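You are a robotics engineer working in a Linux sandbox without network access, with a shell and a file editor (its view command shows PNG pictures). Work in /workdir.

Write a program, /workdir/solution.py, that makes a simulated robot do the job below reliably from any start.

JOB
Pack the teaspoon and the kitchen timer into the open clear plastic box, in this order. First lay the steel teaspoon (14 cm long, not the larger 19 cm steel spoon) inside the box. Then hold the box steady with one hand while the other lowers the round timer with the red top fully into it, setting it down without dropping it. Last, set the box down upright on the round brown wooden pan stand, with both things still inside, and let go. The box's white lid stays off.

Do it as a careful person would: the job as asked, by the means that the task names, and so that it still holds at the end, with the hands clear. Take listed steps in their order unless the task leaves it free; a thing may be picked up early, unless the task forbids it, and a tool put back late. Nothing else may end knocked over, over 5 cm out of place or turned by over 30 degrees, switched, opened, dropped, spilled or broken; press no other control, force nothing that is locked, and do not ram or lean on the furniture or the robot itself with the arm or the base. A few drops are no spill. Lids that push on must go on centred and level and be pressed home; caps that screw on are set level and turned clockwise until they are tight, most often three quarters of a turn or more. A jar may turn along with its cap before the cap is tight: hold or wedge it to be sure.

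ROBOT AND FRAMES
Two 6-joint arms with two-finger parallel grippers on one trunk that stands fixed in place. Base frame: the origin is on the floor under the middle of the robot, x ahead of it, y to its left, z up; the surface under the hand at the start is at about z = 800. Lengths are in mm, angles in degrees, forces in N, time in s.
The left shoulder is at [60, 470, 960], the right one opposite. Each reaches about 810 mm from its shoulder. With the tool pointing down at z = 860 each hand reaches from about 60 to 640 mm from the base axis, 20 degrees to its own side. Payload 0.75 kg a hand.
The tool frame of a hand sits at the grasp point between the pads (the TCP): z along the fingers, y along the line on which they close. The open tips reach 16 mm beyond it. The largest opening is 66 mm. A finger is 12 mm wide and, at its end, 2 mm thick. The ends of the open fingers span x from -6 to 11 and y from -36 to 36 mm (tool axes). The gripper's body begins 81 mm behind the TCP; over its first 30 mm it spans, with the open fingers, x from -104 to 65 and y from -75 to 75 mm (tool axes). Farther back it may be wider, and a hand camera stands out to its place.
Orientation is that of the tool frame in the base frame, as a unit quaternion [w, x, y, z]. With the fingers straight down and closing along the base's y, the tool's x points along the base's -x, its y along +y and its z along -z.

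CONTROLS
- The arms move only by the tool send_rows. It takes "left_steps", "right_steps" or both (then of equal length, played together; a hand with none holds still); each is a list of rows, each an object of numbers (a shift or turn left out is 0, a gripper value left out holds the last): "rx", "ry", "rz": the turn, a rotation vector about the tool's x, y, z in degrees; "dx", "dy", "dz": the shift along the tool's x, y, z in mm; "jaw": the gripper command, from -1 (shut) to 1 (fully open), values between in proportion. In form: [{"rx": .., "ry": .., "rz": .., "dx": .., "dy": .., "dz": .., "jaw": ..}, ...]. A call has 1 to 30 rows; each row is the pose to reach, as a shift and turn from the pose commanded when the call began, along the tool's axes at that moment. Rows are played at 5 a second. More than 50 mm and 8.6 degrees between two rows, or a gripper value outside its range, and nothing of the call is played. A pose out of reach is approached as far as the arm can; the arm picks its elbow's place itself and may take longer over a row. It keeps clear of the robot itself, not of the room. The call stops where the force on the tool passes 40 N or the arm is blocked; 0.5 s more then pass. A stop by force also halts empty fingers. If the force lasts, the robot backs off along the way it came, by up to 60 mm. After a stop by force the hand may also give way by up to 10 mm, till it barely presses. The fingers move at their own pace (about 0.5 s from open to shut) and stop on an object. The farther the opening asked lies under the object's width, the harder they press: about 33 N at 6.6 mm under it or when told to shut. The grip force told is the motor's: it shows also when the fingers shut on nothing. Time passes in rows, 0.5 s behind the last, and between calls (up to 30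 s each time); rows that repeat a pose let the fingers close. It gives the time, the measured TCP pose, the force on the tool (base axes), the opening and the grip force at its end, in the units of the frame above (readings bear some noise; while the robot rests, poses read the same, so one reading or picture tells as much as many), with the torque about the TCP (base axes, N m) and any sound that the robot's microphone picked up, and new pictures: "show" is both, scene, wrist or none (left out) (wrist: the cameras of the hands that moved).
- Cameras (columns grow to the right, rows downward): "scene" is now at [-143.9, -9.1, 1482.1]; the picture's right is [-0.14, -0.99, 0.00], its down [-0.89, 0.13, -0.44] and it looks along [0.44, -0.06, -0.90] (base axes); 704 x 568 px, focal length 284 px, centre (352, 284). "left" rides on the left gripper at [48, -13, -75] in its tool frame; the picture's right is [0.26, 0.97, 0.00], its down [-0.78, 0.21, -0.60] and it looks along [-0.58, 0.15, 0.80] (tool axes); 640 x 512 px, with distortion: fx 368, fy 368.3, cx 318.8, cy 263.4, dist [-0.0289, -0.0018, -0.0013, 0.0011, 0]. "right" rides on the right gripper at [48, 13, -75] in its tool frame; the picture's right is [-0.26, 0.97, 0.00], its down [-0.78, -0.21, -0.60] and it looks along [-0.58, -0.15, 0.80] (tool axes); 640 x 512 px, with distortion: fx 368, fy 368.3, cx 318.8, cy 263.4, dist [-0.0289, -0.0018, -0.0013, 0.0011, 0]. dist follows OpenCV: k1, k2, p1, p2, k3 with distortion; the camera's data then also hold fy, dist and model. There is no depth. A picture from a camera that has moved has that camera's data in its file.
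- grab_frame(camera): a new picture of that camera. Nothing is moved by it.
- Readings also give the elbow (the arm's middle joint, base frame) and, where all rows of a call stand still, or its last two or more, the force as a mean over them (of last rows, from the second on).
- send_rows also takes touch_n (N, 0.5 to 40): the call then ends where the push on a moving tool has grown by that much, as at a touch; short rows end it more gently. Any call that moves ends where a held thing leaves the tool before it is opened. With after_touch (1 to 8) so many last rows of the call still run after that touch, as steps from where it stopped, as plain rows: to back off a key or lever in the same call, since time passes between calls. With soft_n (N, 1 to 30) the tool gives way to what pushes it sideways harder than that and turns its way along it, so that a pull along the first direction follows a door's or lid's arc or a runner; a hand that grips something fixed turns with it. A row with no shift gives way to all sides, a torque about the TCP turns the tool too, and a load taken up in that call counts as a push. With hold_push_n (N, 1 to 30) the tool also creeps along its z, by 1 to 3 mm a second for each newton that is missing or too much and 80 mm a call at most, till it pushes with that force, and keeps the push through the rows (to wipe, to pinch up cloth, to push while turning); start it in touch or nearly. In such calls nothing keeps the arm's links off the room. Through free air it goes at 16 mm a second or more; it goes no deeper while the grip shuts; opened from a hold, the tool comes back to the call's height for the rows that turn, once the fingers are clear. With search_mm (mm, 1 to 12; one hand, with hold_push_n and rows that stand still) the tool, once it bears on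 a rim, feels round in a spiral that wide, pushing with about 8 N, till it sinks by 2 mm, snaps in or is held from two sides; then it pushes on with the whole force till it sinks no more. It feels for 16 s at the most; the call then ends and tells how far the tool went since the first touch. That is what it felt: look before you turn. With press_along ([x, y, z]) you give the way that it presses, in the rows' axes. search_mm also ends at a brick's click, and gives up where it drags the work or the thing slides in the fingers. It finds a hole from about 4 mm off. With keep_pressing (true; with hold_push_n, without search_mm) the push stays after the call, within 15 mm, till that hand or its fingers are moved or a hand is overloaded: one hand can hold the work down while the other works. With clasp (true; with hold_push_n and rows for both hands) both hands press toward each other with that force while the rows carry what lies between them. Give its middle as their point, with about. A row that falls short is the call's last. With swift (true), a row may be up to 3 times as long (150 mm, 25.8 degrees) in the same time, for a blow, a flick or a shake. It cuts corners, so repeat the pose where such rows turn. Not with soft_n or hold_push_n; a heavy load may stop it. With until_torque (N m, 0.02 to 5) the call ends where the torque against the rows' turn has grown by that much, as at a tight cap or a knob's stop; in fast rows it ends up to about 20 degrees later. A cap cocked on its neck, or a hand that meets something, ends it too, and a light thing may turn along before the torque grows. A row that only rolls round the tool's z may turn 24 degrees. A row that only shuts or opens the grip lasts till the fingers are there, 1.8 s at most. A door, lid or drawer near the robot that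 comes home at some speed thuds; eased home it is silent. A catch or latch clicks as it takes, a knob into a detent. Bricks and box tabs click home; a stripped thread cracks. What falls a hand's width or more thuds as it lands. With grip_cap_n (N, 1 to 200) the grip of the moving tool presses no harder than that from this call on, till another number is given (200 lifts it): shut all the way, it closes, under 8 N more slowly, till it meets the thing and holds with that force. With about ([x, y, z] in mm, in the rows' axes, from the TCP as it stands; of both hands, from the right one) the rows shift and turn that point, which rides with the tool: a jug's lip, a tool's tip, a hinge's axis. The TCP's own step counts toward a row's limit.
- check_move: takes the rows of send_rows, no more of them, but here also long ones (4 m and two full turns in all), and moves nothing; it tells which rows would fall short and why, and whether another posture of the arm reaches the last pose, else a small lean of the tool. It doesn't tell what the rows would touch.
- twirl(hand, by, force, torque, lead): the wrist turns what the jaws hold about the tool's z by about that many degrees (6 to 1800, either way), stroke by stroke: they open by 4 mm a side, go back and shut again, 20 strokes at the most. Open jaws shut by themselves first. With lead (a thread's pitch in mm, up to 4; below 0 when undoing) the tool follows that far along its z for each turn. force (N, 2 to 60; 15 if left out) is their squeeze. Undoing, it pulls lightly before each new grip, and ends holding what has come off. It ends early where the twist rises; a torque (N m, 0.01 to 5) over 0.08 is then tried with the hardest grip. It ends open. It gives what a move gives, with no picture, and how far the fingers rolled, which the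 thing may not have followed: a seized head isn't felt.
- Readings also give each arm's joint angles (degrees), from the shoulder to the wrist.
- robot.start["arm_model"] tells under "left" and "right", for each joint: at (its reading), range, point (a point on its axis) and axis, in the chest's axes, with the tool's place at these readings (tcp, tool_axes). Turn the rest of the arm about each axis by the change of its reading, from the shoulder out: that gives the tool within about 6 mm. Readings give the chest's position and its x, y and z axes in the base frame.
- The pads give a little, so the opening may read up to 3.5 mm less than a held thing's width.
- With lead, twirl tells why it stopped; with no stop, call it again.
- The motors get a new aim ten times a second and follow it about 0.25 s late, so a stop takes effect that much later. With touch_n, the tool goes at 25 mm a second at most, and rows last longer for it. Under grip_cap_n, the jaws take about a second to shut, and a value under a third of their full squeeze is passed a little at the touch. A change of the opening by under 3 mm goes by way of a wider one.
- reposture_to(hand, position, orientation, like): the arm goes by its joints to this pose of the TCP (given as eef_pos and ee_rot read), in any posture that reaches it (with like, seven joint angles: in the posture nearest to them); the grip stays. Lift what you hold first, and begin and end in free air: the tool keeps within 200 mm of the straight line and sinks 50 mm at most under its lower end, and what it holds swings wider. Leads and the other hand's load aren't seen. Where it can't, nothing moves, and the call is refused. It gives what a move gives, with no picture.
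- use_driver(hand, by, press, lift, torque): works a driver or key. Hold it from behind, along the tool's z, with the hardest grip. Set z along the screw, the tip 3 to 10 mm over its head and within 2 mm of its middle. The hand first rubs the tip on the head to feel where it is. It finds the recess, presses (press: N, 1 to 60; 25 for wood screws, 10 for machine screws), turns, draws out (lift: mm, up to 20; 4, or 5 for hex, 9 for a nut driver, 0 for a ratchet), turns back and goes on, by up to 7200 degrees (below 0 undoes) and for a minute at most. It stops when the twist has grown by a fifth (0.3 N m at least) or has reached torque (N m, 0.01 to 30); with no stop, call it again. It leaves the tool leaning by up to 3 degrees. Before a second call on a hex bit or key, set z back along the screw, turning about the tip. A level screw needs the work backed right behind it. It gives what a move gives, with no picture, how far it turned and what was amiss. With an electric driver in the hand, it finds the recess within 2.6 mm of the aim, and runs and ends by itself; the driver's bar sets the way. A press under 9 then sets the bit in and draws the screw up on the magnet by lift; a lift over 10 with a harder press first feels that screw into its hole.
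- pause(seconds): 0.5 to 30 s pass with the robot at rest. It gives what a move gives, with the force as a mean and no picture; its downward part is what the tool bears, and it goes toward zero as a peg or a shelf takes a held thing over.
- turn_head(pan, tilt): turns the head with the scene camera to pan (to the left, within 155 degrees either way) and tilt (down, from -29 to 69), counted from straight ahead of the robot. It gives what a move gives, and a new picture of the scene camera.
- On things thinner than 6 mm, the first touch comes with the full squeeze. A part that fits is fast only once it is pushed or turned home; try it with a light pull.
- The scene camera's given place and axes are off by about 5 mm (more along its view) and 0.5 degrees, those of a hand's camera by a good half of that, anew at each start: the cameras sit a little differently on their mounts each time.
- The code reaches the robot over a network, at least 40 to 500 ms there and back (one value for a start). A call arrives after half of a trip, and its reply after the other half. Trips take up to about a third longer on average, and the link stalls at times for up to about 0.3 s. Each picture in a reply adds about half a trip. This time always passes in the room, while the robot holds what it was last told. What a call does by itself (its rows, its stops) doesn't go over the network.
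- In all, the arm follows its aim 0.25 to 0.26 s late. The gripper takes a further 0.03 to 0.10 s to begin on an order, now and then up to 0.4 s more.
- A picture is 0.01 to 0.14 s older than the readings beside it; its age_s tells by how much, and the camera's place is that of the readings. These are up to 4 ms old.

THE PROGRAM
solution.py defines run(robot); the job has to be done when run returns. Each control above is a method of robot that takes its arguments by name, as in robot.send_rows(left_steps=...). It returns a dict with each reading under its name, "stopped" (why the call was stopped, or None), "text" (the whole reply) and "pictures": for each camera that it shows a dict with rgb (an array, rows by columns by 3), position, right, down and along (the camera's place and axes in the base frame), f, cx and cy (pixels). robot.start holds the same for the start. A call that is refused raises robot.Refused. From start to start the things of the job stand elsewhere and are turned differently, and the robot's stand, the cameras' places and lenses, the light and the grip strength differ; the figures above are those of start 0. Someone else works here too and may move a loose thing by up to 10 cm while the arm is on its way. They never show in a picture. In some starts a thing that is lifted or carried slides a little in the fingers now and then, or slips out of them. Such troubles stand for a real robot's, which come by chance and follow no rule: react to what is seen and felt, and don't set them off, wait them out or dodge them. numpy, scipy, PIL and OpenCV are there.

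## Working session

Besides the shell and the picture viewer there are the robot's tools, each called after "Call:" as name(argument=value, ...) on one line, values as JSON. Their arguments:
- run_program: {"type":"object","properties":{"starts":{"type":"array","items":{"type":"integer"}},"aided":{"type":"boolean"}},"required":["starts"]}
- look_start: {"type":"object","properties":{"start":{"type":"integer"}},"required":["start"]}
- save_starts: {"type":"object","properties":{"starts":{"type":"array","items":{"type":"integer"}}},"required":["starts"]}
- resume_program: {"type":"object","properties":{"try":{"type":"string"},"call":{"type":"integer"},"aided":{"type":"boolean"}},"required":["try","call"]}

Start 0 reads:
time: 0.0
left_eef_pos: [335.7, 112.8, 1046.0]
left_ee_rot: [-0.004, 0.0, 1.0, 0.004]
left_force: [0.2, 1.3, -1.1]
left_wrist_torque: [-0.04, -0.05, -0.02]
left_width: 66.0
left_grip_force: 0.0
left_joint angles: [52.3, 19.2, 0.0, 66.6, 0.1, 95.0, 52.3]
left_elbow: [154.9, 348.0, 1224.1]
right_eef_pos: [339.0, -245.2, 1070.9]
right_ee_rot: [-0.003, -0.001, 1.0, -0.002]
right_force: [0.8, 0.3, 0.9]
right_wrist_torque: [-0.04, 0.04, -0.03]
right_width: 66.0
right_grip_force: 0.0
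right_joint angles: [38.8, 0.1, 0.0, 87.8, 0.1, 92.6, 38.7]
right_elbow: [107.0, -432.0, 1260.0]
chest position: [0.1, -0.0, 960.0]
chest axes: [[1.0, 0.0, 0.0], [0.0, 1.0, 0.0], [0.0, 0.0, 1.0]]
head pan, tilt: [-8.2, 63.8]
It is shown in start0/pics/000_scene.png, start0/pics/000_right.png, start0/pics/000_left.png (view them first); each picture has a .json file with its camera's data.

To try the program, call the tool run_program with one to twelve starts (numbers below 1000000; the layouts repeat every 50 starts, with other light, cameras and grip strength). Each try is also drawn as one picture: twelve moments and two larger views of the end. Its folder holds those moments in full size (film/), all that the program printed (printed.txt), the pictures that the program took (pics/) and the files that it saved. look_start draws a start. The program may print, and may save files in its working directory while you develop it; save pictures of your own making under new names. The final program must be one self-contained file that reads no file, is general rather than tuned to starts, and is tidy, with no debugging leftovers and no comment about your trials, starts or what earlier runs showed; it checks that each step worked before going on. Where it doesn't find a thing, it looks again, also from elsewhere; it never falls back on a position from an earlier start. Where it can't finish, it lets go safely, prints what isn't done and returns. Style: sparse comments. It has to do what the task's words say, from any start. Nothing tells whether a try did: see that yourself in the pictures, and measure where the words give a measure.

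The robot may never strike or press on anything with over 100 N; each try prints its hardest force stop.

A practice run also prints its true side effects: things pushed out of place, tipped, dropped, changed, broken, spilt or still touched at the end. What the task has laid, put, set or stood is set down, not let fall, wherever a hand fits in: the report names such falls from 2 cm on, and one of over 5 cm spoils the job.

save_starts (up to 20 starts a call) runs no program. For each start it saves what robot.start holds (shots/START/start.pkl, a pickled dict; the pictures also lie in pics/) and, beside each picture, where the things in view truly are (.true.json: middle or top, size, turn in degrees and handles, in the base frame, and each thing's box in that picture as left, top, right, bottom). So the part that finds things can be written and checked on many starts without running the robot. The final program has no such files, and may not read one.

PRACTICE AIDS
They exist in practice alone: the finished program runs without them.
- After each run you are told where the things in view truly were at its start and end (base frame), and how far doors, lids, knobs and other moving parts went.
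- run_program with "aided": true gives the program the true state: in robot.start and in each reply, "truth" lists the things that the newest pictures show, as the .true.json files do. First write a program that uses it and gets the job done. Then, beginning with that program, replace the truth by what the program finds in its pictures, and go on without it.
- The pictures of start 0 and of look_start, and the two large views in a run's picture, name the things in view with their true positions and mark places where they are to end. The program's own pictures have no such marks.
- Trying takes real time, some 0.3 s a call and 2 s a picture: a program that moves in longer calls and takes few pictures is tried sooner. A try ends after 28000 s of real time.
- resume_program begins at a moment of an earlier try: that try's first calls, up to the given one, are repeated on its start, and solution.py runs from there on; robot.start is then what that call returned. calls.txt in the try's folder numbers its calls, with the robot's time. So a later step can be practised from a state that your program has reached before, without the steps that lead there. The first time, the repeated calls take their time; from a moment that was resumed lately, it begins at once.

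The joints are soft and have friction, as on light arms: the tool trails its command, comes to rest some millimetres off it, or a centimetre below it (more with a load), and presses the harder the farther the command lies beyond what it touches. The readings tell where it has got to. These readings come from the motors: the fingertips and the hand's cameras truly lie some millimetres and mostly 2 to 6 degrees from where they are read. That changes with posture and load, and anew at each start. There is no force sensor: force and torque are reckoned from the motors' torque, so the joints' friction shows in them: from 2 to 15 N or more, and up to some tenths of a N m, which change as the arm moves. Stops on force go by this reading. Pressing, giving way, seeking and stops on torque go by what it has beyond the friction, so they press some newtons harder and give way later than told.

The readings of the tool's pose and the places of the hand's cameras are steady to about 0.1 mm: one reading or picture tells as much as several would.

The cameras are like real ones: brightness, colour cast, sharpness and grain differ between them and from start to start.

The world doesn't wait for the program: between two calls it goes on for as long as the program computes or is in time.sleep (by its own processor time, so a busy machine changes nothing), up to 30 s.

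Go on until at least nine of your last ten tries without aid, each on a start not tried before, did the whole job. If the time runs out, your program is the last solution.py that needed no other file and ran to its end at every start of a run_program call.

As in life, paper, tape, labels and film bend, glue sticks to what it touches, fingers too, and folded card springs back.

```bash
cd /workdir && ls -laR . | head -50 && cat start0/pics/*.json; nproc; python3 -c "import cv2, scipy, numpy, sys; print(cv2.__version__, scipy.__version__, numpy.__version__, sys.version)"; pip list 2>/dev/null
```

```text
.:
total 16
drwxr-xr-x  4 agent agent 4096 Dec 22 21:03 .
drwxr-xr-x 22 root  root  4096 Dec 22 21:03 ..
drwxr-xr-x  2 agent agent 4096 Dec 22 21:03 pics
drwxr-xr-x  3 agent agent 4096 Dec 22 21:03 start0

./pics:
total 8
drwxr-xr-x 2 agent agent 4096 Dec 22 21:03 .
drwxr-xr-x 4 agent agent 4096 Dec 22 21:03 ..

./start0:
total 12
drwxr-xr-x 3 agent agent 4096 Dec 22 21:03 .
drwxr-xr-x 4 agent agent 4096 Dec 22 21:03 ..
drwxr-xr-x 2 agent agent 4096 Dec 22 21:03 pics

./start0/pics:
total 1388
drwxr-xr-x 2 agent agent   4096 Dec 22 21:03 .
drwxr-xr-x 3 agent agent   4096 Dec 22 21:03 ..
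-rw-r--r-- 1 agent agent    273 Jan  1  1970 000_left.json
-rw-r--r-- 1 agent agent 403679 Jan  1  1970 000_left.png
-rw-r--r-- 1 agent agent    278 Jan  1  1970 000_right.json
-rw-r--r-- 1 agent agent 490293 Jan  1  1970 000_right.png
-rw-r--r-- 1 agent agent    195 Jan  1  1970 000_scene.json
-rw-r--r-- 1 agent agent 500380 Jan  1  1970 000_scene.png
{"position": [288.7, 99.2, 1121.8], "right": [-0.2565, 0.9665, 0.0106], "down": [0.7811, 0.2008, 0.5912], "along": [0.5692, 0.16, -0.8064], "f": 368.0, "cx": 318.8, "cy": 263.4, "fy": 368.3, "dist": [-0.0289, -0.0018, -0.0013, 0.0011, 0], "model": "radial", "age_s": 0.089}{"position": [291.1, -232.4, 1145.7], "right": [0.2541, 0.9672, -0.0058], "down": [0.7807, -0.2015, 0.5916], "along": [0.571, -0.1549, -0.8062], "f": 368.0, "cx": 318.8, "cy": 263.4, "fy": 368.3, "dist": [-0.0289, -0.0018, -0.0013, 0.0011, 0], "model": "radial", "age_s": 0.085}{"position": [-143.9, -9.1, 1482.1], "right": [-0.1434, -0.9897, 0.0], "down": [-0.8877, 0.1287, -0.442], "along": [0.4375, -0.0634, -0.897], "f": 283.5, "cx": 352.0, "cy": 284.0, "age_s": 0.102}2
4.12.0 1.16.1 2.3.5 3.13.15 (main, Aug  5 2026, 12:25:43) [GCC 15.3.0]
```

View /workdir/start0/pics/000_scene.png

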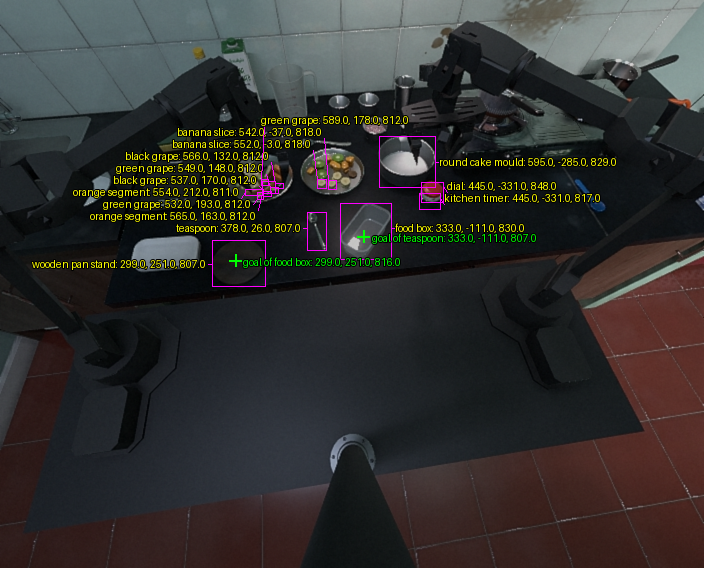

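View /workdir/start0/pics/000_right.png

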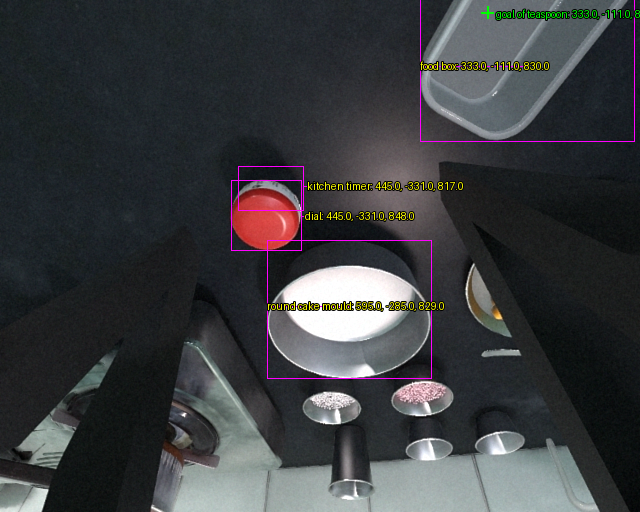

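View /workdir/start0/pics/000_left.png

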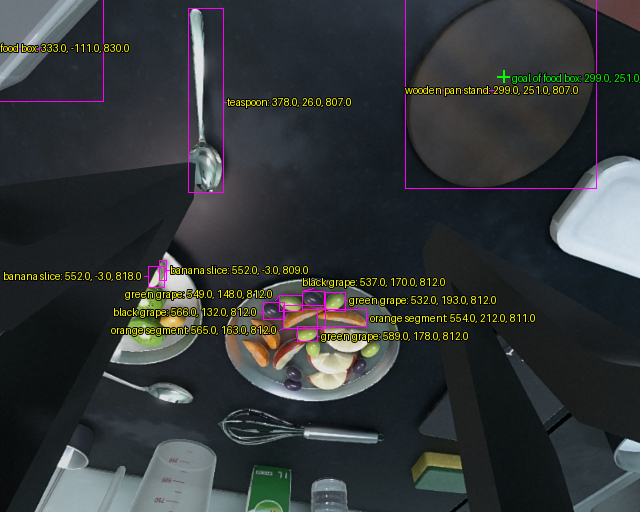

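Call:
save_starts(starts=[0,1,2,3,4,5,6,7,8,9,10,11,12,13,14,15,16,17,18,19])

```text
shots/0: start.pkl, pics/000_scene.true.json, pics/000_right.true.json, pics/000_left.true.json
shots/1: start.pkl, pics/000_scene.true.json, pics/000_right.true.json, pics/000_left.true.json
shots/2: start.pkl, pics/000_scene.true.json, pics/000_right.true.json, pics/000_left.true.json
shots/3: start.pkl, pics/000_scene.true.json, pics/000_right.true.json, pics/000_left.true.json
shots/4: start.pkl, pics/000_scene.true.json, pics/000_right.true.json, pics/000_left.true.json
shots/5: start.pkl, pics/000_scene.true.json, pics/000_right.true.json, pics/000_left.true.json
shots/6: start.pkl, pics/000_scene.true.json, pics/000_right.true.json, pics/000_left.true.json
shots/7: start.pkl, pics/000_scene.true.json, pics/000_right.true.json, pics/000_left.true.json
shots/8: start.pkl, pics/000_scene.true.json, pics/000_right.true.json, pics/000_left.true.json
shots/9: start.pkl, pics/000_scene.true.json, pics/000_right.true.json, pics/000_left.true.json
shots/10: start.pkl, pics/000_scene.true.json, pics/000_right.true.json, pics/000_left.true.json
shots/11: start.pkl, pics/000_scene.true.json, pics/000_right.true.json, pics/000_left.true.json
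shots/12: start.pkl, pics/000_scene.true.json, pics/000_right.true.json, pics/000_left.true.json
shots/13: start.pkl, pics/000_scene.true.json, pics/000_right.true.json, pics/000_left.true.json
shots/14: start.pkl, pics/000_scene.true.json, pics/000_right.true.json, pics/000_left.true.json
shots/15: start.pkl, pics/000_scene.true.json, pics/000_right.true.json, pics/000_left.true.json
shots/16: start.pkl, pics/000_scene.true.json, pics/000_right.true.json, pics/000_left.true.json
shots/17: start.pkl, pics/000_scene.true.json, pics/000_right.true.json, pics/000_left.true.json
shots/18: start.pkl, pics/000_scene.true.json, pics/000_right.true.json, pics/000_left.true.json
shots/19: start.pkl, pics/000_scene.true.json, pics/000_right.true.json, pics/000_left.true.json
```

```bash
cd /workdir && ls -R shots/0; cat shots/0/pics/000_scene.true.json; python3 -c "
import pickle
d=pickle.load(open('shots/0/start.pkl','rb'))
for k,v in d.items():
    if k=='pictures':
        for c,p in v.items(): print(c,{a:(b if a!='rgb' else b.shape) for a,b in p.items()})
    else: print(k,':',v)
"
```

```text
shots/0:
pics
start.pkl

shots/0/pics:
000_left.json
000_left.png
000_left.true.json
000_right.json
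000_right.png
000_right.true.json
000_scene.json
000_scene.png
000_scene.true.json
{"time_s": 0.0, "things": [{"name": "teaspoon", "centre": [378.0, 26.0, 807.0], "size": [140.0, 29.0, 14.0], "yaw": 13.0, "tilt": 0, "foot_top_z": [800.0, 814.0], "handles": [[359.0, 22.0, 807.0]], "box": [307, 212, 326, 250]}, {"name": "food box", "centre": [333.0, -111.0, 830.0], "size": [162.0, 90.0, 61.0], "yaw": -39.0, "tilt": 0, "foot_top_z": [800.0, 861.0], "box": [340, 203, 391, 259]}, {"name": "kitchen timer", "centre": [445.0, -331.0, 817.0], "size": [62.0, 62.0, 34.0], "yaw": 25.0, "tilt": 0, "foot_top_z": [800.0, 834.0], "box": [419, 193, 440, 209]}, {"name": "wooden pan stand", "centre": [299.0, 251.0, 807.0], "size": [144.0, 144.0, 13.0], "yaw": -107.0, "tilt": 0, "foot_top_z": [800.0, 813.0], "box": [212, 240, 265, 286]}, {"name": "dial", "centre": [445.0, -331.0, 848.0], "moves": "turns", "axis": [0.0, 0.0, -1.0], "pivot": [445.0, -331.0, 839.0], "now": 0.0, "shut_open": [0.0, 355.0], "box": [421, 182, 443, 202]}, {"name": "black grape", "centre": [537.0, 170.0, 812.0], "size": [25.0, 16.0, 16.0], "yaw": -111.0, "tilt": 22, "foot_top_z": [801.0, 822.0], "box": [263, 191, 271, 196]}, {"name": "green grape", "centre": [532.0, 193.0, 812.0], "size": [25.0, 16.0, 16.0], "yaw": -24.0, "tilt": 22, "foot_top_z": [801.0, 822.0], "box": [257, 192, 263, 199]}, {"name": "green grape", "centre": [549.0, 148.0, 812.0], "size": [25.0, 16.0, 16.0], "yaw": 82.0, "tilt": 22, "foot_top_z": [801.0, 822.0], "box": [270, 187, 278, 193]}, {"name": "black grape", "centre": [566.0, 132.0, 812.0], "size": [25.0, 16.0, 16.0], "yaw": 69.0, "tilt": 22, "foot_top_z": [801.0, 822.0], "box": [275, 183, 283, 188]}, {"name": "orange segment", "centre": [565.0, 163.0, 812.0], "size": [56.0, 22.0, 16.0], "yaw":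 141.0, "tilt": 0, "foot_top_z": [804.0, 820.0], "box": [262, 181, 275, 193]}, {"name": "banana slice", "centre": [552.0, -3.0, 818.0], "size": [27.0, 29.0, 9.0], "yaw": 30.0, "tilt": 2, "foot_top_z": [813.0, 823.0], "box": [317, 179, 326, 188]}, {"name": "orange segment", "centre": [554.0, 212.0, 811.0], "size": [59.0, 21.0, 14.0], "yaw": 95.0, "tilt": 0, "foot_top_z": [804.0, 818.0], "box": [245, 189, 263, 195]}, {"name": "banana slice", "centre": [552.0, -3.0, 809.0], "size": [27.0, 28.0, 10.0], "yaw": 21.0, "tilt": 0, "foot_top_z": [804.0, 814.0]}, {"name": "banana slice", "centre": [542.0, -37.0, 818.0], "size": [27.0, 28.0, 11.0], "yaw": -84.0, "tilt": 2, "foot_top_z": [812.0, 824.0], "box": [328, 180, 336, 189]}, {"name": "green grape", "centre": [589.0, 178.0, 812.0], "size": [25.0, 16.0, 16.0], "yaw": -51.0, "tilt": 22, "foot_top_z": [801.0, 822.0], "box": [261, 179, 268, 185]}, {"name": "round cake mould", "centre": [595.0, -285.0, 829.0], "size": [176.0, 176.0, 58.0], "yaw": -90.0, "tilt": 0, "foot_top_z": [800.0, 858.0], "box": [379, 136, 435, 187]}]}stopped : None
text : time: 0.0
left_eef_pos: [335.7, 112.8, 1046.0]
left_ee_rot: [-0.004, 0.0, 1.0, 0.004]
left_force: [0.2, 1.3, -1.1]
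left_wrist_torque: [-0.04, -0.05, -0.02]
left_width: 66.0
left_grip_force: 0.0
left_joint angles: [52.3, 19.2, 0.0, 66.6, 0.1, 95.0, 52.3]
left_elbow: [154.9, 348.0, 1224.1]
right_eef_pos: [339.0, -245.2, 1070.9]
right_ee_rot: [-0.003, -0.001, 1.0, -0.002]
right_force: [0.8, 0.3, 0.9]
right_wrist_torque: [-0.04, 0.04, -0.03]
right_width: 66.0
right_grip_force: 0.0
right_joint angles: [38.8, 0.1, 0.0, 87.8, 0.1, 92.6, 38.7]
right_elbow: [107.0, -432.0, 1260.0]
chest position: [0.1, -0.0, 960.0]
chest axes: [[1.0, 0.0, 0.0], [0.0, 1.0, 0.0], [0.0, 0.0, 1.0]]
head pan, tilt: [-8.2, 63.8]
time : 0.0
left_eef_pos : [335.7, 112.8, 1046.0]
left_ee_rot : [-0.004, 0.0, 1.0, 0.004]
left_force : [0.2, 1.3, -1.1]
left_wrist_torque : [-0.04, -0.05, -0.02]
left_width : 66.0
left_grip_force : 0.0
left_joint angles : [52.3, 19.2, 0.0, 66.6, 0.1, 95.0, 52.3]
left_elbow : [154.9, 348.0, 1224.1]
right_eef_pos : [339.0, -245.2, 1070.9]
right_ee_rot : [-0.003, -0.001, 1.0, -0.002]
right_force : [0.8, 0.3, 0.9]
right_wrist_torque : [-0.04, 0.04, -0.03]
right_width : 66.0
right_grip_force : 0.0
right_joint angles : [38.8, 0.1, 0.0, 87.8, 0.1, 92.6, 38.7]
right_elbow : [107.0, -432.0, 1260.0]
chest position : [0.1, -0.0, 960.0]
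chest axes : [[1.0, 0.0, 0.0], [0.0, 1.0, 0.0], [0.0, 0.0, 1.0]]
head pan, tilt : [-8.2, 63.8]
scene {'position': array([-143.9,   -9.1, 1482.1]), 'right': array([-0.1434, -0.9897,  0.    ]), 'down': array([-0.8877,  0.1287, -0.442 ]), 'along': array([ 0.4375, -0.0634, -0.897 ]), 'f': 283.5, 'cx': 352.0, 'cy': 284.0, 'age_s': 0.102, 'rgb': (568, 704, 3)}
right {'position': array([ 291.1, -232.4, 1145.7]), 'right': array([ 0.2541,  0.9672, -0.0058]), 'down': array([ 0.7807, -0.2015,  0.5916]), 'along': array([ 0.571 , -0.1549, -0.8062]), 'f': 368.0, 'cx': 318.8, 'cy': 263.4, 'fy': 368.3, 'dist': array([-0.0289, -0.0018, -0.0013,  0.0011,  0.    ]), 'model': 'radial', 'age_s': 0.085, 'rgb': (512, 640, 3)}
left {'position': array([ 288.7,   99.2, 1121.8]), 'right': array([-0.2565,  0.9665,  0.0106]), 'down': array([0.7811, 0.2008, 0.5912]), 'along': array([ 0.5692,  0.16  , -0.8064]), 'f': 368.0, 'cx': 318.8, 'cy': 263.4, 'fy': 368.3, 'dist': array([-0.0289, -0.0018, -0.0013,  0.0011,  0.    ]), 'model': 'radial', 'age_s': 0.089, 'rgb': (512, 640, 3)}
arm_model : {'left': {'at': [52.29, 19.16, 0.0, 66.59, 0.14, 94.99, 52.27], 'range': [[-175.0, 175.0], [-104.0, 70.0], [0.0, 0.0], [2.0, 178.0], [-175.0, 175.0], [-105.0, 126.0], [-175.0, 175.0]], 'point': [[60.0, 470.0, -48.1], [60.0, 470.0, 0.0], [60.0, 470.0, 0.0], [154.6, 347.6, 263.8], [276.6, 189.8, 278.6], [337.6, 110.9, 286.1], [336.6, 111.8, 181.3]], 'axis': [[0.0, 0.0, -1.0], [0.7911, 0.6116, 0.0], [0.0, 0.0, 0.0], [0.7911, 0.6116, 0.0], [-0.6099, 0.789, -0.0741], [0.7913, 0.6115, -0.0024], [0.0098, -0.0087, 0.9999]], 'slides': [False, False, False, False, False, False, False], 'tcp': [335.7, 112.6, 86.3], 'tool_axes': [[-1.0, -0.0002, 0.009], [-0.0002, 1.0, 0.0087], [-0.009, 0.0087, -0.9999]]}, 'right': {'at': [38.81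, 0.12, 0.0, 87.84, 0.1, 92.56, 38.69], 'range': [[-175.0, 175.0], [-104.0, 70.0], [0.0, 0.0], [2.0, 178.0], [-175.0, 175.0], [-105.0, 126.0], [-175.0, 175.0]], 'point': [[60.0, -470.0, -48.0], [60.0, -470.0, 0.0], [60.0, -470.0, 0.0], [106.9, -432.3, 299.9], [262.6, -307.0, 307.0], [340.5, -244.4, 310.6], [339.7, -244.8, 205.8]], 'axis': [[0.0, 0.0, 1.0], [-0.6267, 0.7792, 0.0], [0.0, 0.0, 0.0], [-0.6267, 0.7792, 0.0], [0.7787, 0.6263, 0.0357], [-0.6268, 0.7792, 0.0018], [-0.0081, -0.0042, -1.0]], 'slides': [False, False, False, False, False, False, False], 'tcp': [339.0, -245.2, 110.8], 'tool_axes': [[-1.0, -0.0013, 0.0073], [-0.0014, 1.0, -0.0042], [-0.0073, -0.0042, -1.0]]}}
```

Call:
save_starts(starts=[20,21,22,23,24,25,26,27,28,29,30,31,32,33,34,35,36,37,38,39])

```text
shots/20: start.pkl, pics/000_scene.true.json, pics/000_right.true.json, pics/000_left.true.json
shots/21: start.pkl, pics/000_scene.true.json, pics/000_right.true.json, pics/000_left.true.json
shots/22: start.pkl, pics/000_scene.true.json, pics/000_right.true.json, pics/000_left.true.json
shots/23: start.pkl, pics/000_scene.true.json, pics/000_right.true.json, pics/000_left.true.json
shots/24: start.pkl, pics/000_scene.true.json, pics/000_right.true.json, pics/000_left.true.json
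shots/25: start.pkl, pics/000_scene.true.json, pics/000_right.true.json, pics/000_left.true.json
shots/26: start.pkl, pics/000_scene.true.json, pics/000_right.true.json, pics/000_left.true.json
shots/27: start.pkl, pics/000_scene.true.json, pics/000_right.true.json, pics/000_left.true.json
shots/28: start.pkl, pics/000_scene.true.json, pics/000_right.true.json, pics/000_left.true.json
shots/29: start.pkl, pics/000_scene.true.json, pics/000_right.true.json, pics/000_left.true.json
shots/30: start.pkl, pics/000_scene.true.json, pics/000_right.true.json, pics/000_left.true.json
shots/31: start.pkl, pics/000_scene.true.json, pics/000_right.true.json, pics/000_left.true.json
shots/32: start.pkl, pics/000_scene.true.json, pics/000_right.true.json, pics/000_left.true.json
shots/33: start.pkl, pics/000_scene.true.json, pics/000_right.true.json, pics/000_left.true.json
shots/34: start.pkl, pics/000_scene.true.json, pics/000_right.true.json, pics/000_left.true.json
shots/35: start.pkl, pics/000_scene.true.json, pics/000_right.true.json, pics/000_left.true.json
shots/36: start.pkl, pics/000_scene.true.json, pics/000_right.true.json, pics/000_left.true.json
shots/37: start.pkl, pics/000_scene.true.json, pics/000_right.true.json, pics/000_left.true.json
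shots/38: start.pkl, pics/000_scene.true.json, pics/000_right.true.json, pics/000_left.true.json
shots/39: start.pkl, pics/000_scene.true.json, pics/000_right.true.json, pics/000_left.true.json
```

```bash
cd /workdir && mkdir -p dev && cat > dev/layouts.py <<'E'
import json,glob,pickle,os
for s in sorted(int(x) for x in os.listdir('shots')):
    T={}
    for c in ('scene','left','right'):
        for t in json.load(open(f'shots/{s}/pics/000_{c}.true.json'))['things']:
            T.setdefault(t['name'],t)
    d=pickle.load(open(f'shots/{s}/start.pkl','rb'))
    o=f'{s:3d} '
    for n in ('teaspoon','food box','kitchen timer','wooden pan stand'):
        t=T.get(n)
        o+= f"| {n[-5:]} {t['centre'][0]:4.0f} {t['centre'][1]:5.0f} {t['foot_top_z'][0]:.0f} y{t['yaw']:5.0f} " if t else '| none '
    print(o, d['head pan, tilt'], [T[n]['size'] for n in ('teaspoon','food box','kitchen timer','wooden pan stand') if n in T and s<6], sorted(set(T)-{'teaspoon','food box','kitchen timer','wooden pan stand','dial','black grape','green grape','banana slice','orange segment'}))
E
python3 dev/layouts.py
```

```text
  0 | spoon  378    26 800 y   13 | d box  333  -111 800 y  -39 | timer  445  -331 800 y   25 | stand  299   251 800 y -107  [-8.2, 63.8] [[140.0, 29.0, 14.0], [162.0, 90.0, 61.0], [62.0, 62.0, 34.0], [144.0, 144.0, 13.0]] ['round cake mould']
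  1 | spoon  360   107 800 y  177 | d box  368    11 800 y  170 | timer  421  -163 800 y  165 | stand  340   301 800 y   43  [4.2, 53.6] [[140.0, 29.0, 14.0], [162.0, 90.0, 61.0], [62.0, 62.0, 34.0], [144.0, 144.0, 13.0]] []
  2 | spoon  337   105 800 y -175 | d box  378  -103 800 y  170 | timer  350  -303 800 y  -92 | stand  331   301 800 y  158  [12.6, 51.6] [[140.0, 29.0, 14.0], [162.0, 90.0, 61.0], [62.0, 62.0, 34.0], [144.0, 144.0, 13.0]] ['kiwi slice']
  3 | spoon  325   156 800 y  159 | d box  322   -42 800 y  -97 | timer  428  -169 800 y  106 | stand  373   286 800 y    5  [-3.6, 63.2] [[140.0, 29.0, 14.0], [162.0, 90.0, 61.0], [62.0, 62.0, 34.0], [144.0, 144.0, 13.0]] []
  4 | spoon  415   167 800 y  178 | d box  326     7 800 y -139 | timer  440  -248 800 y   23 | stand  332   300 800 y -156  [0.9, 63.7] [[140.0, 29.0, 14.0], [162.0, 90.0, 61.0], [62.0, 62.0, 34.0], [144.0, 144.0, 13.0]] ['spoilt banana slice']
  5 | spoon  370   100 800 y    0 | d box  343   -63 800 y   41 | timer  274  -224 800 y  -55 | stand  392   262 800 y -162  [9.9, 60.5] [[140.0, 29.0, 14.0], [162.0, 90.0, 61.0], [62.0, 62.0, 34.0], [144.0, 144.0, 13.0]] ['spoilt banana slice']
  6 | spoon  320   155 800 y  176 | d box  398    51 800 y  -11 | timer  341  -146 800 y -168 | stand  291   280 800 y   17  [21.1, 46.8] [] ['apple wedge', 'lid']
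  7 | spoon  470    97 800 y   87 | d box  382  -133 800 y -119 | timer  354  -279 800 y  177 | stand  338   310 800 y   70  [2.9, 60.2] [] []
  8 | spoon  420    90 800 y    0 | d box  391   -39 800 y -120 | timer  314  -268 800 y -149 | stand  384   238 800 y  157  [2.9, 49.9] [] ['mango cube', 'round cake mould', 'spoilt banana slice']
  9 | spoon  426    36 800 y   88 | d box  306   -14 800 y  167 | timer  410  -290 800 y    8 | stand  355   227 800 y   73  [-2.8, 58.0] [] []
 10 | spoon  336   161 800 y -141 | d box  383   -18 800 y -160 | timer  479  -317 800 y   46 | stand  451   317 800 y   -9  [7.3, 50.4] [] []
 11 | spoon  402    66 800 y   -1 | d box  352   -74 800 y  -32 | timer  340  -297 800 y  151 | stand  297   208 800 y   98  [-4.3, 50.1] [] ['mango cube', 'round cake mould', 'spoilt banana slice']
 12 | spoon  316   123 800 y  175 | d box  304   -69 800 y  164 | timer  458  -105 800 y    3 | stand  379   320 800 y  -95  [16.3, 59.6] [] []
 13 | spoon  378   106 800 y -177 | d box  358    -4 800 y    5 | timer  261  -222 800 y   59 | stand  279   280 800 y   -7  [9.1, 59.8] [] ['mango cube', 'spoilt banana slice']
 14 | spoon  392   156 800 y   42 | d box  396   -16 800 y   -1 | timer  255   -94 800 y  158 | stand  349   325 800 y   74  [0.0, 62.4] [] []
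 15 | spoon  385   180 800 y  173 | d box  353    22 800 y   99 | timer  325  -175 800 y   68 | stand  376   326 800 y  -12  [4.7, 43.5] [] ['spoilt banana slice']
 16 | spoon  371   107 800 y  -30 | d box  383   -30 800 y    3 | timer  423  -146 800 y   -8 | stand  370   288 800 y  -87  [3.9, 61.7] [] []
 17 | spoon  289    59 800 y  123 | d box  362  -123 800 y  -56 | timer  454  -302 800 y  -73 | stand  348   249 800 y   69  [5.9, 55.8] [] ['mango cube', 'spoilt banana slice']
 18 | spoon  483    95 800 y  129 | d box  389  -126 800 y   -9 | timer  500  -323 800 y  -24 | stand  442   304 800 y  -73  [-3.7, 61.4] [] []
 19 | spoon  396    72 800 y   50 | d box  344  -133 800 y   16 | timer  420  -347 800 y   96 | stand  328   298 800 y -122  [6.4, 59.3] [] ['kiwi slice', 'round cake mould']
 20 | spoon  266    42 800 y  -95 | d box  390    40 800 y   49 | timer  373  -158 800 y  121 | stand  413   233 800 y   -4  [-9.6, 51.6] [] []
 21 | spoon  312   121 800 y   47 | d box  299   -76 800 y  -84 | timer  372  -253 800 y  -81 | stand  397   356 800 y   82  [9.4, 63.0] [] []
 22 | spoon  276    53 800 y -137 | d box  409   -82 800 y  -91 | timer  379  -215 800 y  102 | stand  373   217 800 y  -97  [15.5, 59.5] [] ['mango cube', 'round cake mould', 'spoilt banana slice']
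 23 | spoon  375    -7 800 y  -10 | d box  442  -126 800 y   25 | timer  400  -318 800 y   55 | stand  380   261 800 y -180  [-6.4, 47.2] [] ['mango cube', 'round cake mould', 'spoilt banana slice']
 24 | spoon  271   158 800 y   11 | d box  383    46 800 y  164 | timer  412  -150 800 y  -49 | stand  372   322 800 y  -83  [12.2, 59.6] [] ['mango cube', 'spoilt banana slice']
 25 | spoon  404    31 800 y   84 | d box  284   -46 800 y  -95 | timer  318  -290 800 y   43 | stand  363   219 800 y  -31  [-12.0, 63.1] [] ['mango cube', 'round cake mould', 'spoilt banana slice']
 26 | spoon  245    82 800 y -100 | d box  359   -62 800 y -172 | timer  364  -240 800 y  109 | stand  316   278 800 y    9  [4.9, 50.4] [] ['kiwi slice']
 27 | spoon  356    77 800 y -152 | d box  391   -87 800 y  -48 | timer  412  -290 800 y -144 | stand  336   220 800 y  179  [2.8, 51.9] [] []
 28 | spoon  332   110 800 y -154 | d box  361   -26 800 y  155 | timer  444  -203 800 y  179 | stand  381   279 800 y  106  [9.1, 50.7] [] ['mango cube', 'spoilt banana slice']
 29 | spoon  325    28 800 y  -11 | d box  323   -91 800 y  155 | timer  332  -316 800 y   46 | stand  339   188 800 y  178  [0.9, 45.4] [] []
 30 | spoon  457   113 800 y   85 | d box  316    22 800 y  -46 | timer  438  -220 800 y -101 | stand  281   275 800 y   83  [1.2, 51.7] [] ['round cake mould']
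 31 | spoon  409   171 800 y -136 | d box  408   -11 800 y  -25 | timer  369  -169 800 y    6 | stand  390   324 800 y -180  [-2.2, 54.9] [] ['mango cube', 'spoilt banana slice']
 32 | spoon  337   -14 800 y -117 | d box  454  -145 800 y -179 | timer  323  -331 800 y  142 | stand  395   214 800 y   -7  [-0.2, 54.5] [] []
 33 | spoon  256   105 800 y  -72 | d box  368    45 800 y -101 | timer  310   -98 800 y  176 | stand  339   347 800 y   91  [15.8, 56.4] [] []
 34 | spoon  441    26 800 y  143 | d box  340  -117 800 y  -26 | timer  379  -302 800 y   95 | stand  344   269 800 y    5  [-3.6, 63.5] [] []
 35 | spoon  447    78 800 y   -1 | d box  392   -47 800 y  -87 | timer  496  -194 800 y  -78 | stand  433   290 800 y -123  [12.1, 40.4] [] []
 36 | spoon  358    60 800 y   -1 | d box  325   -80 800 y  -19 | timer  397  -225 800 y -157 | stand  386   239 800 y   85  [0.9, 50.8] [] []
 37 | spoon  444    50 800 y  -11 | d box  394   -66 800 y  -26 | timer  494  -256 800 y  123 | stand  349   249 800 y -122  [10.5, 45.0] [] []
 38 | spoon  295    50 800 y  -32 | d box  330   -75 800 y -173 | timer  341  -211 800 y  101 | stand  333   226 800 y   30  [4.8, 51.4] [] []
 39 | spoon  321   145 800 y   69 | d box  316   -62 800 y   -9 | timer  412  -178 800 y  102 | stand  322   318 800 y   89  [4.9, 62.2] [] ['round cake mould']
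```

```bash
cd /workdir && cat > dev/mont.py <<'E'
import sys,cv2,numpy as np
def mont(files,out,cols=2,scale=1.0,crop=None):
    ims=[]
    for f in files:
        im=cv2.imread(f) if isinstance(f,str) else f
        if crop: im=im[crop[1]:crop[3],crop[0]:crop[2]]
        im=cv2.resize(im,None,fx=scale,fy=scale,interpolation=cv2.INTER_AREA if scale<1 else cv2.INTER_CUBIC)
        if isinstance(f,str): cv2.putText(im,f[-32:],(4,14),0,0.45,(0,255,255),1)
        ims.append(im)
    h=max(i.shape[0] for i in ims);w=max(i.shape[1] for i in ims)
    rows=(len(ims)+cols-1)//cols
    M=np.zeros((rows*h,cols*w,3),np.uint8)
    for k,i in enumerate(ims):
        M[k//cols*h:k//cols*h+i.shape[0],k%cols*w:k%cols*w+i.shape[1]]=i
    cv2.imwrite(out,M)
if __name__=='__main__':
    mont(sys.argv[4:],sys.argv[1],int(sys.argv[2]),float(sys.argv[3]))
E
python3 dev/mont.py /tmp/m1.png 3 0.95 shots/{1,2,3,4,5,6}/pics/000_scene.png
python3 dev/mont.py /tmp/m2.png 3 1 shots/{1,2,3}/pics/000_left.png shots/{1,2,3}/pics/000_right.png
```

```text
(no output)
```

View /tmp/m1.png

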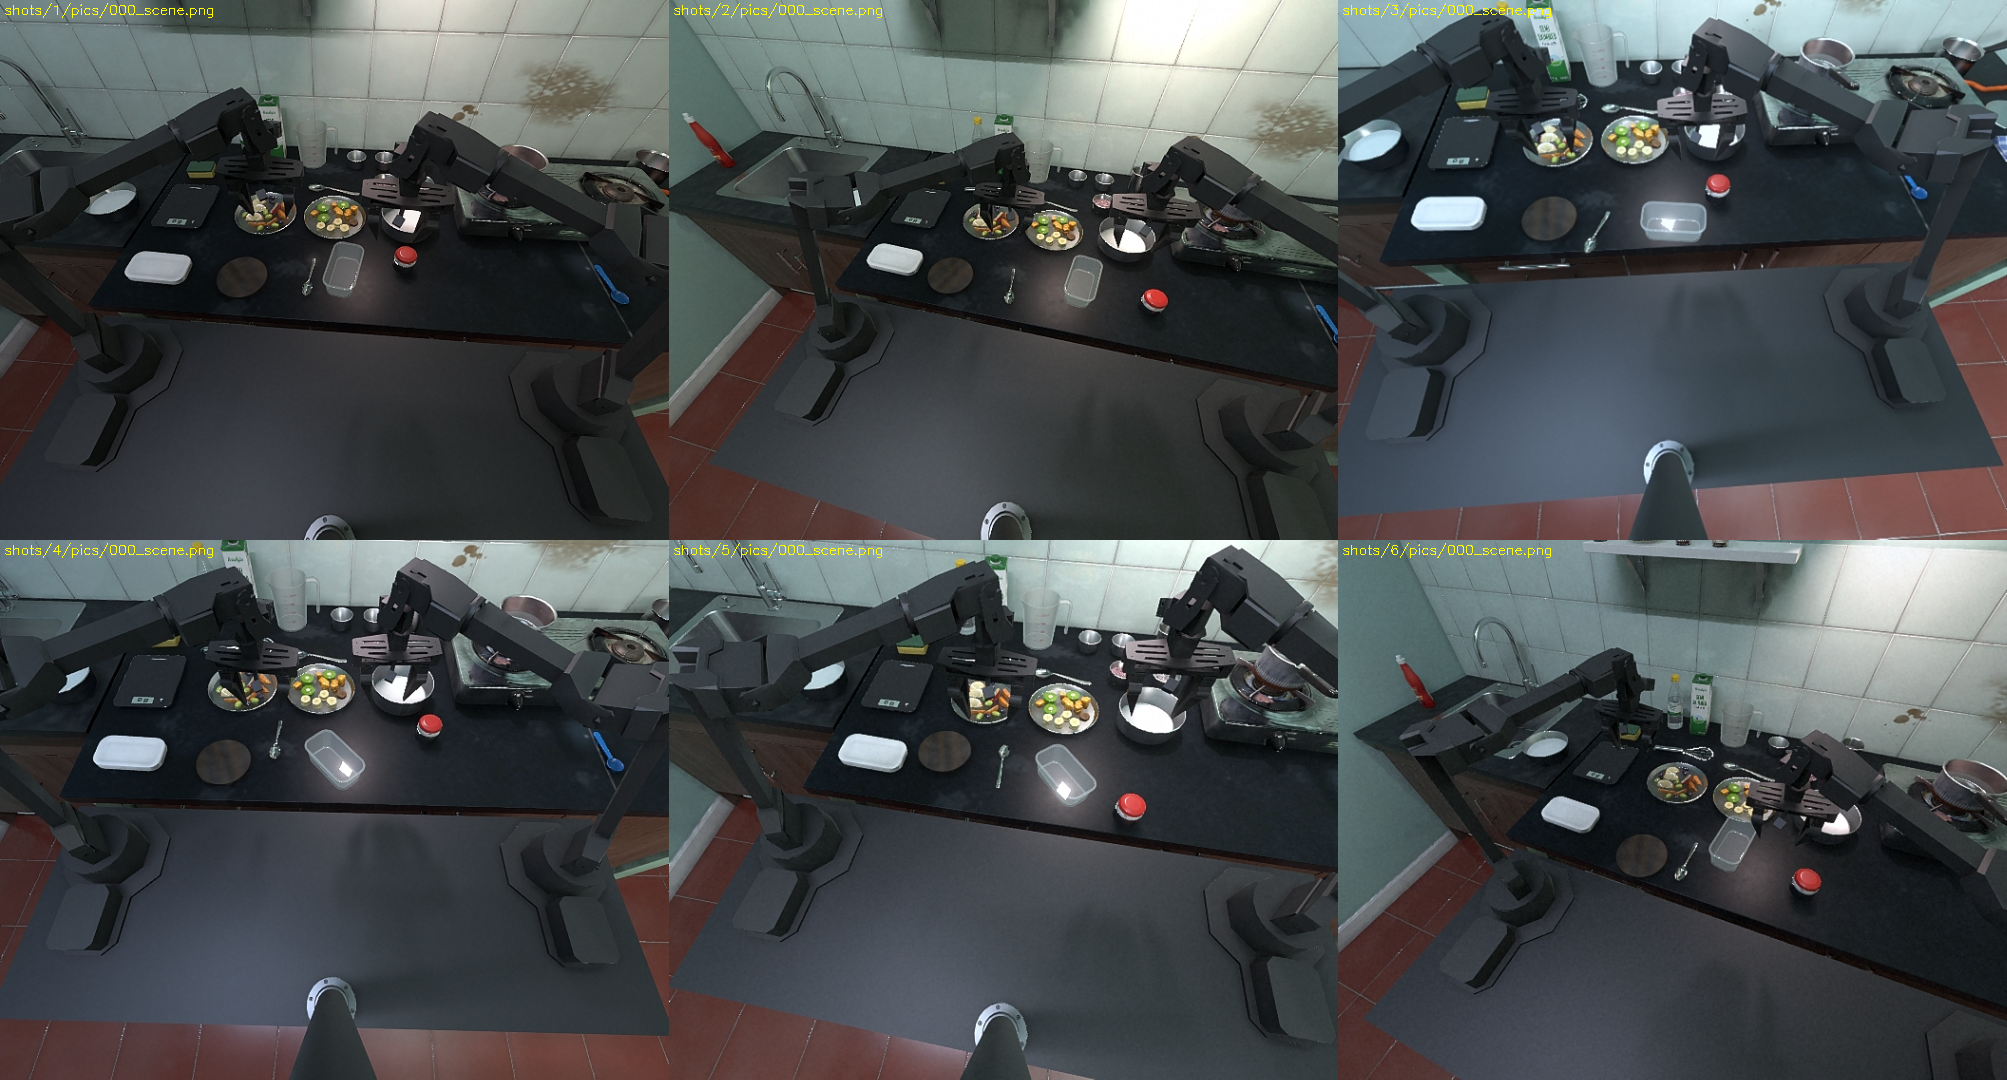

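View /tmp/m2.png

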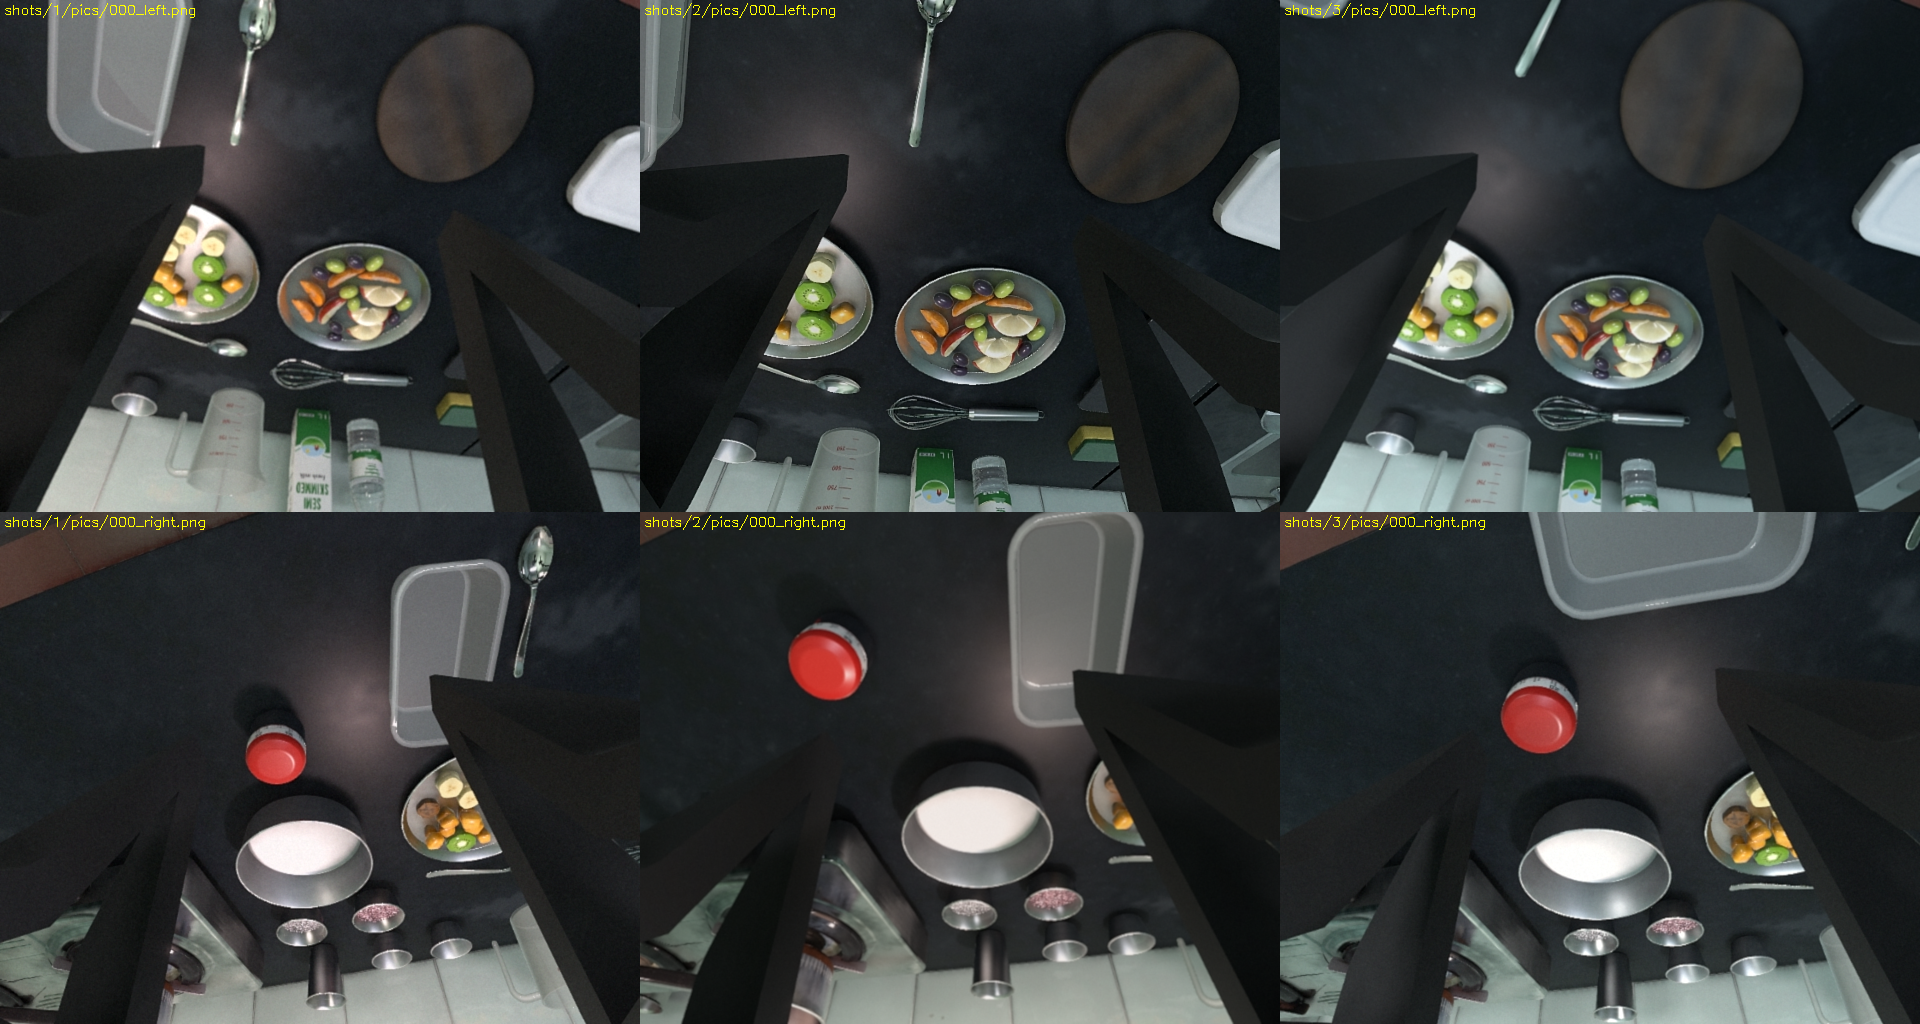

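```bash
cd /workdir && cat > dev/xlib.py <<'E'
import numpy as np, pickle, time, cv2
from scipy.spatial.transform import Rotation as Rot
DOWN = np.array([[-1.,0,0],[0,1,0],[0,0,-1]])
def rz(a): return Rot.from_euler('z',a,degrees=True).as_matrix()
def ry(a): return Rot.from_euler('y',a,degrees=True).as_matrix()
def rx(a): return Rot.from_euler('x',a,degrees=True).as_matrix()
def ori(yaw=0,pitch=0,roll=0): return rz(yaw)@DOWN@ry(pitch)@rx(roll)
class X:
    def __init__(s,robot):
        s.r=robot; s.last=robot.start; s.log=[('start',robot.start)]; s.T={}; s.note(robot.start)
        s.cmd={h:(s.pose(h)[0],DOWN.copy()) for h in ('left','right')}
    def note(s,rep):
        t=rep.get('truth')
        if t:
            if isinstance(t,dict): t=t.get('things',[])
            for a in t: s.T[a['name']]=a
    def pose(s,h):
        q=s.last[h+'_ee_rot']
        return np.array(s.last[h+'_eef_pos']),Rot.from_quat([q[1],q[2],q[3],q[0]]).as_matrix()
    def rows(s,h,p,R,jaw=None,step=30,astep=7,hold=1,base=None):
        p0,R0=base or s.cmd[h]
        d=R0.T@(np.array(p)-p0); rv=Rot.from_matrix(R0.T@R).as_rotvec(degrees=True)
        n=int(min(30-hold,max(1,np.ceil(np.linalg.norm(d)/step),np.ceil(np.linalg.norm(rv)/astep))))
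        out=[]
        for i in list(range(1,n+1))+[n]*hold:
            f=i/n; r=dict(zip(('dx','dy','dz','rx','ry','rz'),map(float,np.r_[d*f,rv*f])))
            if jaw is not None: r['jaw']=jaw
            out.append(r)
        return out
    def go(s,h,p=None,R=None,jaw=None,tag='',step=30,astep=7,hold=1,**k):
        p=s.cmd[h][0] if p is None else np.array(p,float); R=s.cmd[h][1] if R is None else R
        rep=s.r.send_rows(**{h+'_steps':s.rows(h,p,R,jaw,step,astep,hold)},**k)
        s.last=rep; s.cmd[h]=(p,R); s.note(rep); s.log.append((tag,rep))
        pm,Rm=s.pose(h)
        print(f"{tag} {h} t={rep['time']} cmd {p.round(1)} err {(pm-p).round(1)} rot {Rot.from_matrix(Rm@R.T).as_rotvec(degrees=True).round(1)} F {rep[h+'_force']} w {rep[h+'_width']} g {rep[h+'_grip_force']} stop {rep['stopped']}")
        if rep['stopped']: s.cmd[h]=(pm,R)
        return rep
    def pic(s,c,tag=''):
        rep=s.r.grab_frame(camera=c); s.note(rep)
        full=dict(s.last); full.update(rep); s.log.append((tag,full)); return rep
    def truth(s):
        for n in ('teaspoon','food box','kitchen timer','dial'):
            a=s.T.get(n,{}); print('   ',n,{k:a[k] for k in ('centre','yaw','tilt','foot_top_z','now') if k in a})
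    def save(s): pickle.dump(s.log,open('log.pkl','wb'))
CAMP={'left':np.array([48,-13,-75.]),'right':np.array([48,13,-75.])}
CAMA={'left':np.array([-0.58,0.15,0.80]),'right':np.array([-0.58,-0.15,0.80])}
def lookpose(h,target,R,dist): return np.array(target)-R@(CAMP[h]+CAMA[h]*dist)
E
cat > dev/e1.py <<'E'
def run(robot):
    x=X(robot)
    try:
        print(robot.start.keys()); print(robot.start['truth'] if len(str(robot.start['truth']))<600 else str(robot.start['truth'])[:600])
        tm=np.array(x.T['kitchen timer']['centre']); bx=np.array(x.T['food box']['centre']); sp=np.array(x.T['teaspoon']['centre'])
        r=x.go('left',[330,250,1050],ori(0),tag='away'); print(r['text']); print(r.keys())
        r=x.pic('left'); print(r['text']); print(r.keys())
        for pitch,d in ((36,260),(36,190),(0,220),(0,180),(-30,190)):
            R=ori(0,pitch); x.go('right',lookpose('right',tm+[0,0,25],R,d),R,tag='timer'); x.pic('right','timer')
        x.go('right',[380,-250,1000],ori(0))
        for yaw,pitch,d in ((-39,36,260),(-39,0,230),(51,0,230),(51,-25,230)):
            R=ori(yaw,pitch); x.go('right',lookpose('right',bx+[0,0,10],R,d),R,tag='box'); x.pic('right','box')
        x.go('right',[340,-280,1050],ori(0))
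        for yaw,pitch,d in ((13,36,220),(13,0,190),(-77,0,190),(-77,-35,190)):
            R=ori(yaw,pitch); x.go('left',lookpose('left',sp+[0,0,5],R,d),R,tag='spoon'); x.pic('left','spoon')
        x.go('left',[350,120,1000],ori(0))
        x.pic('scene')
        R=ori(90,-45); x.go('right',lookpose('right',[350,120,1050],R,330),R,tag='hand'); x.pic('right','hand')
        x.go('left',[350,120,1000],ori(-90)); x.pic('right','hand');x.pic('left','hand')
        x.go('left',jaw=-1,hold=4); x.pic('right','hand'); x.pic('left','hand'); x.pic('scene')
    finally:
        x.save()
E
cat dev/xlib.py dev/e1.py > solution.py
```

```text
(no output)
```

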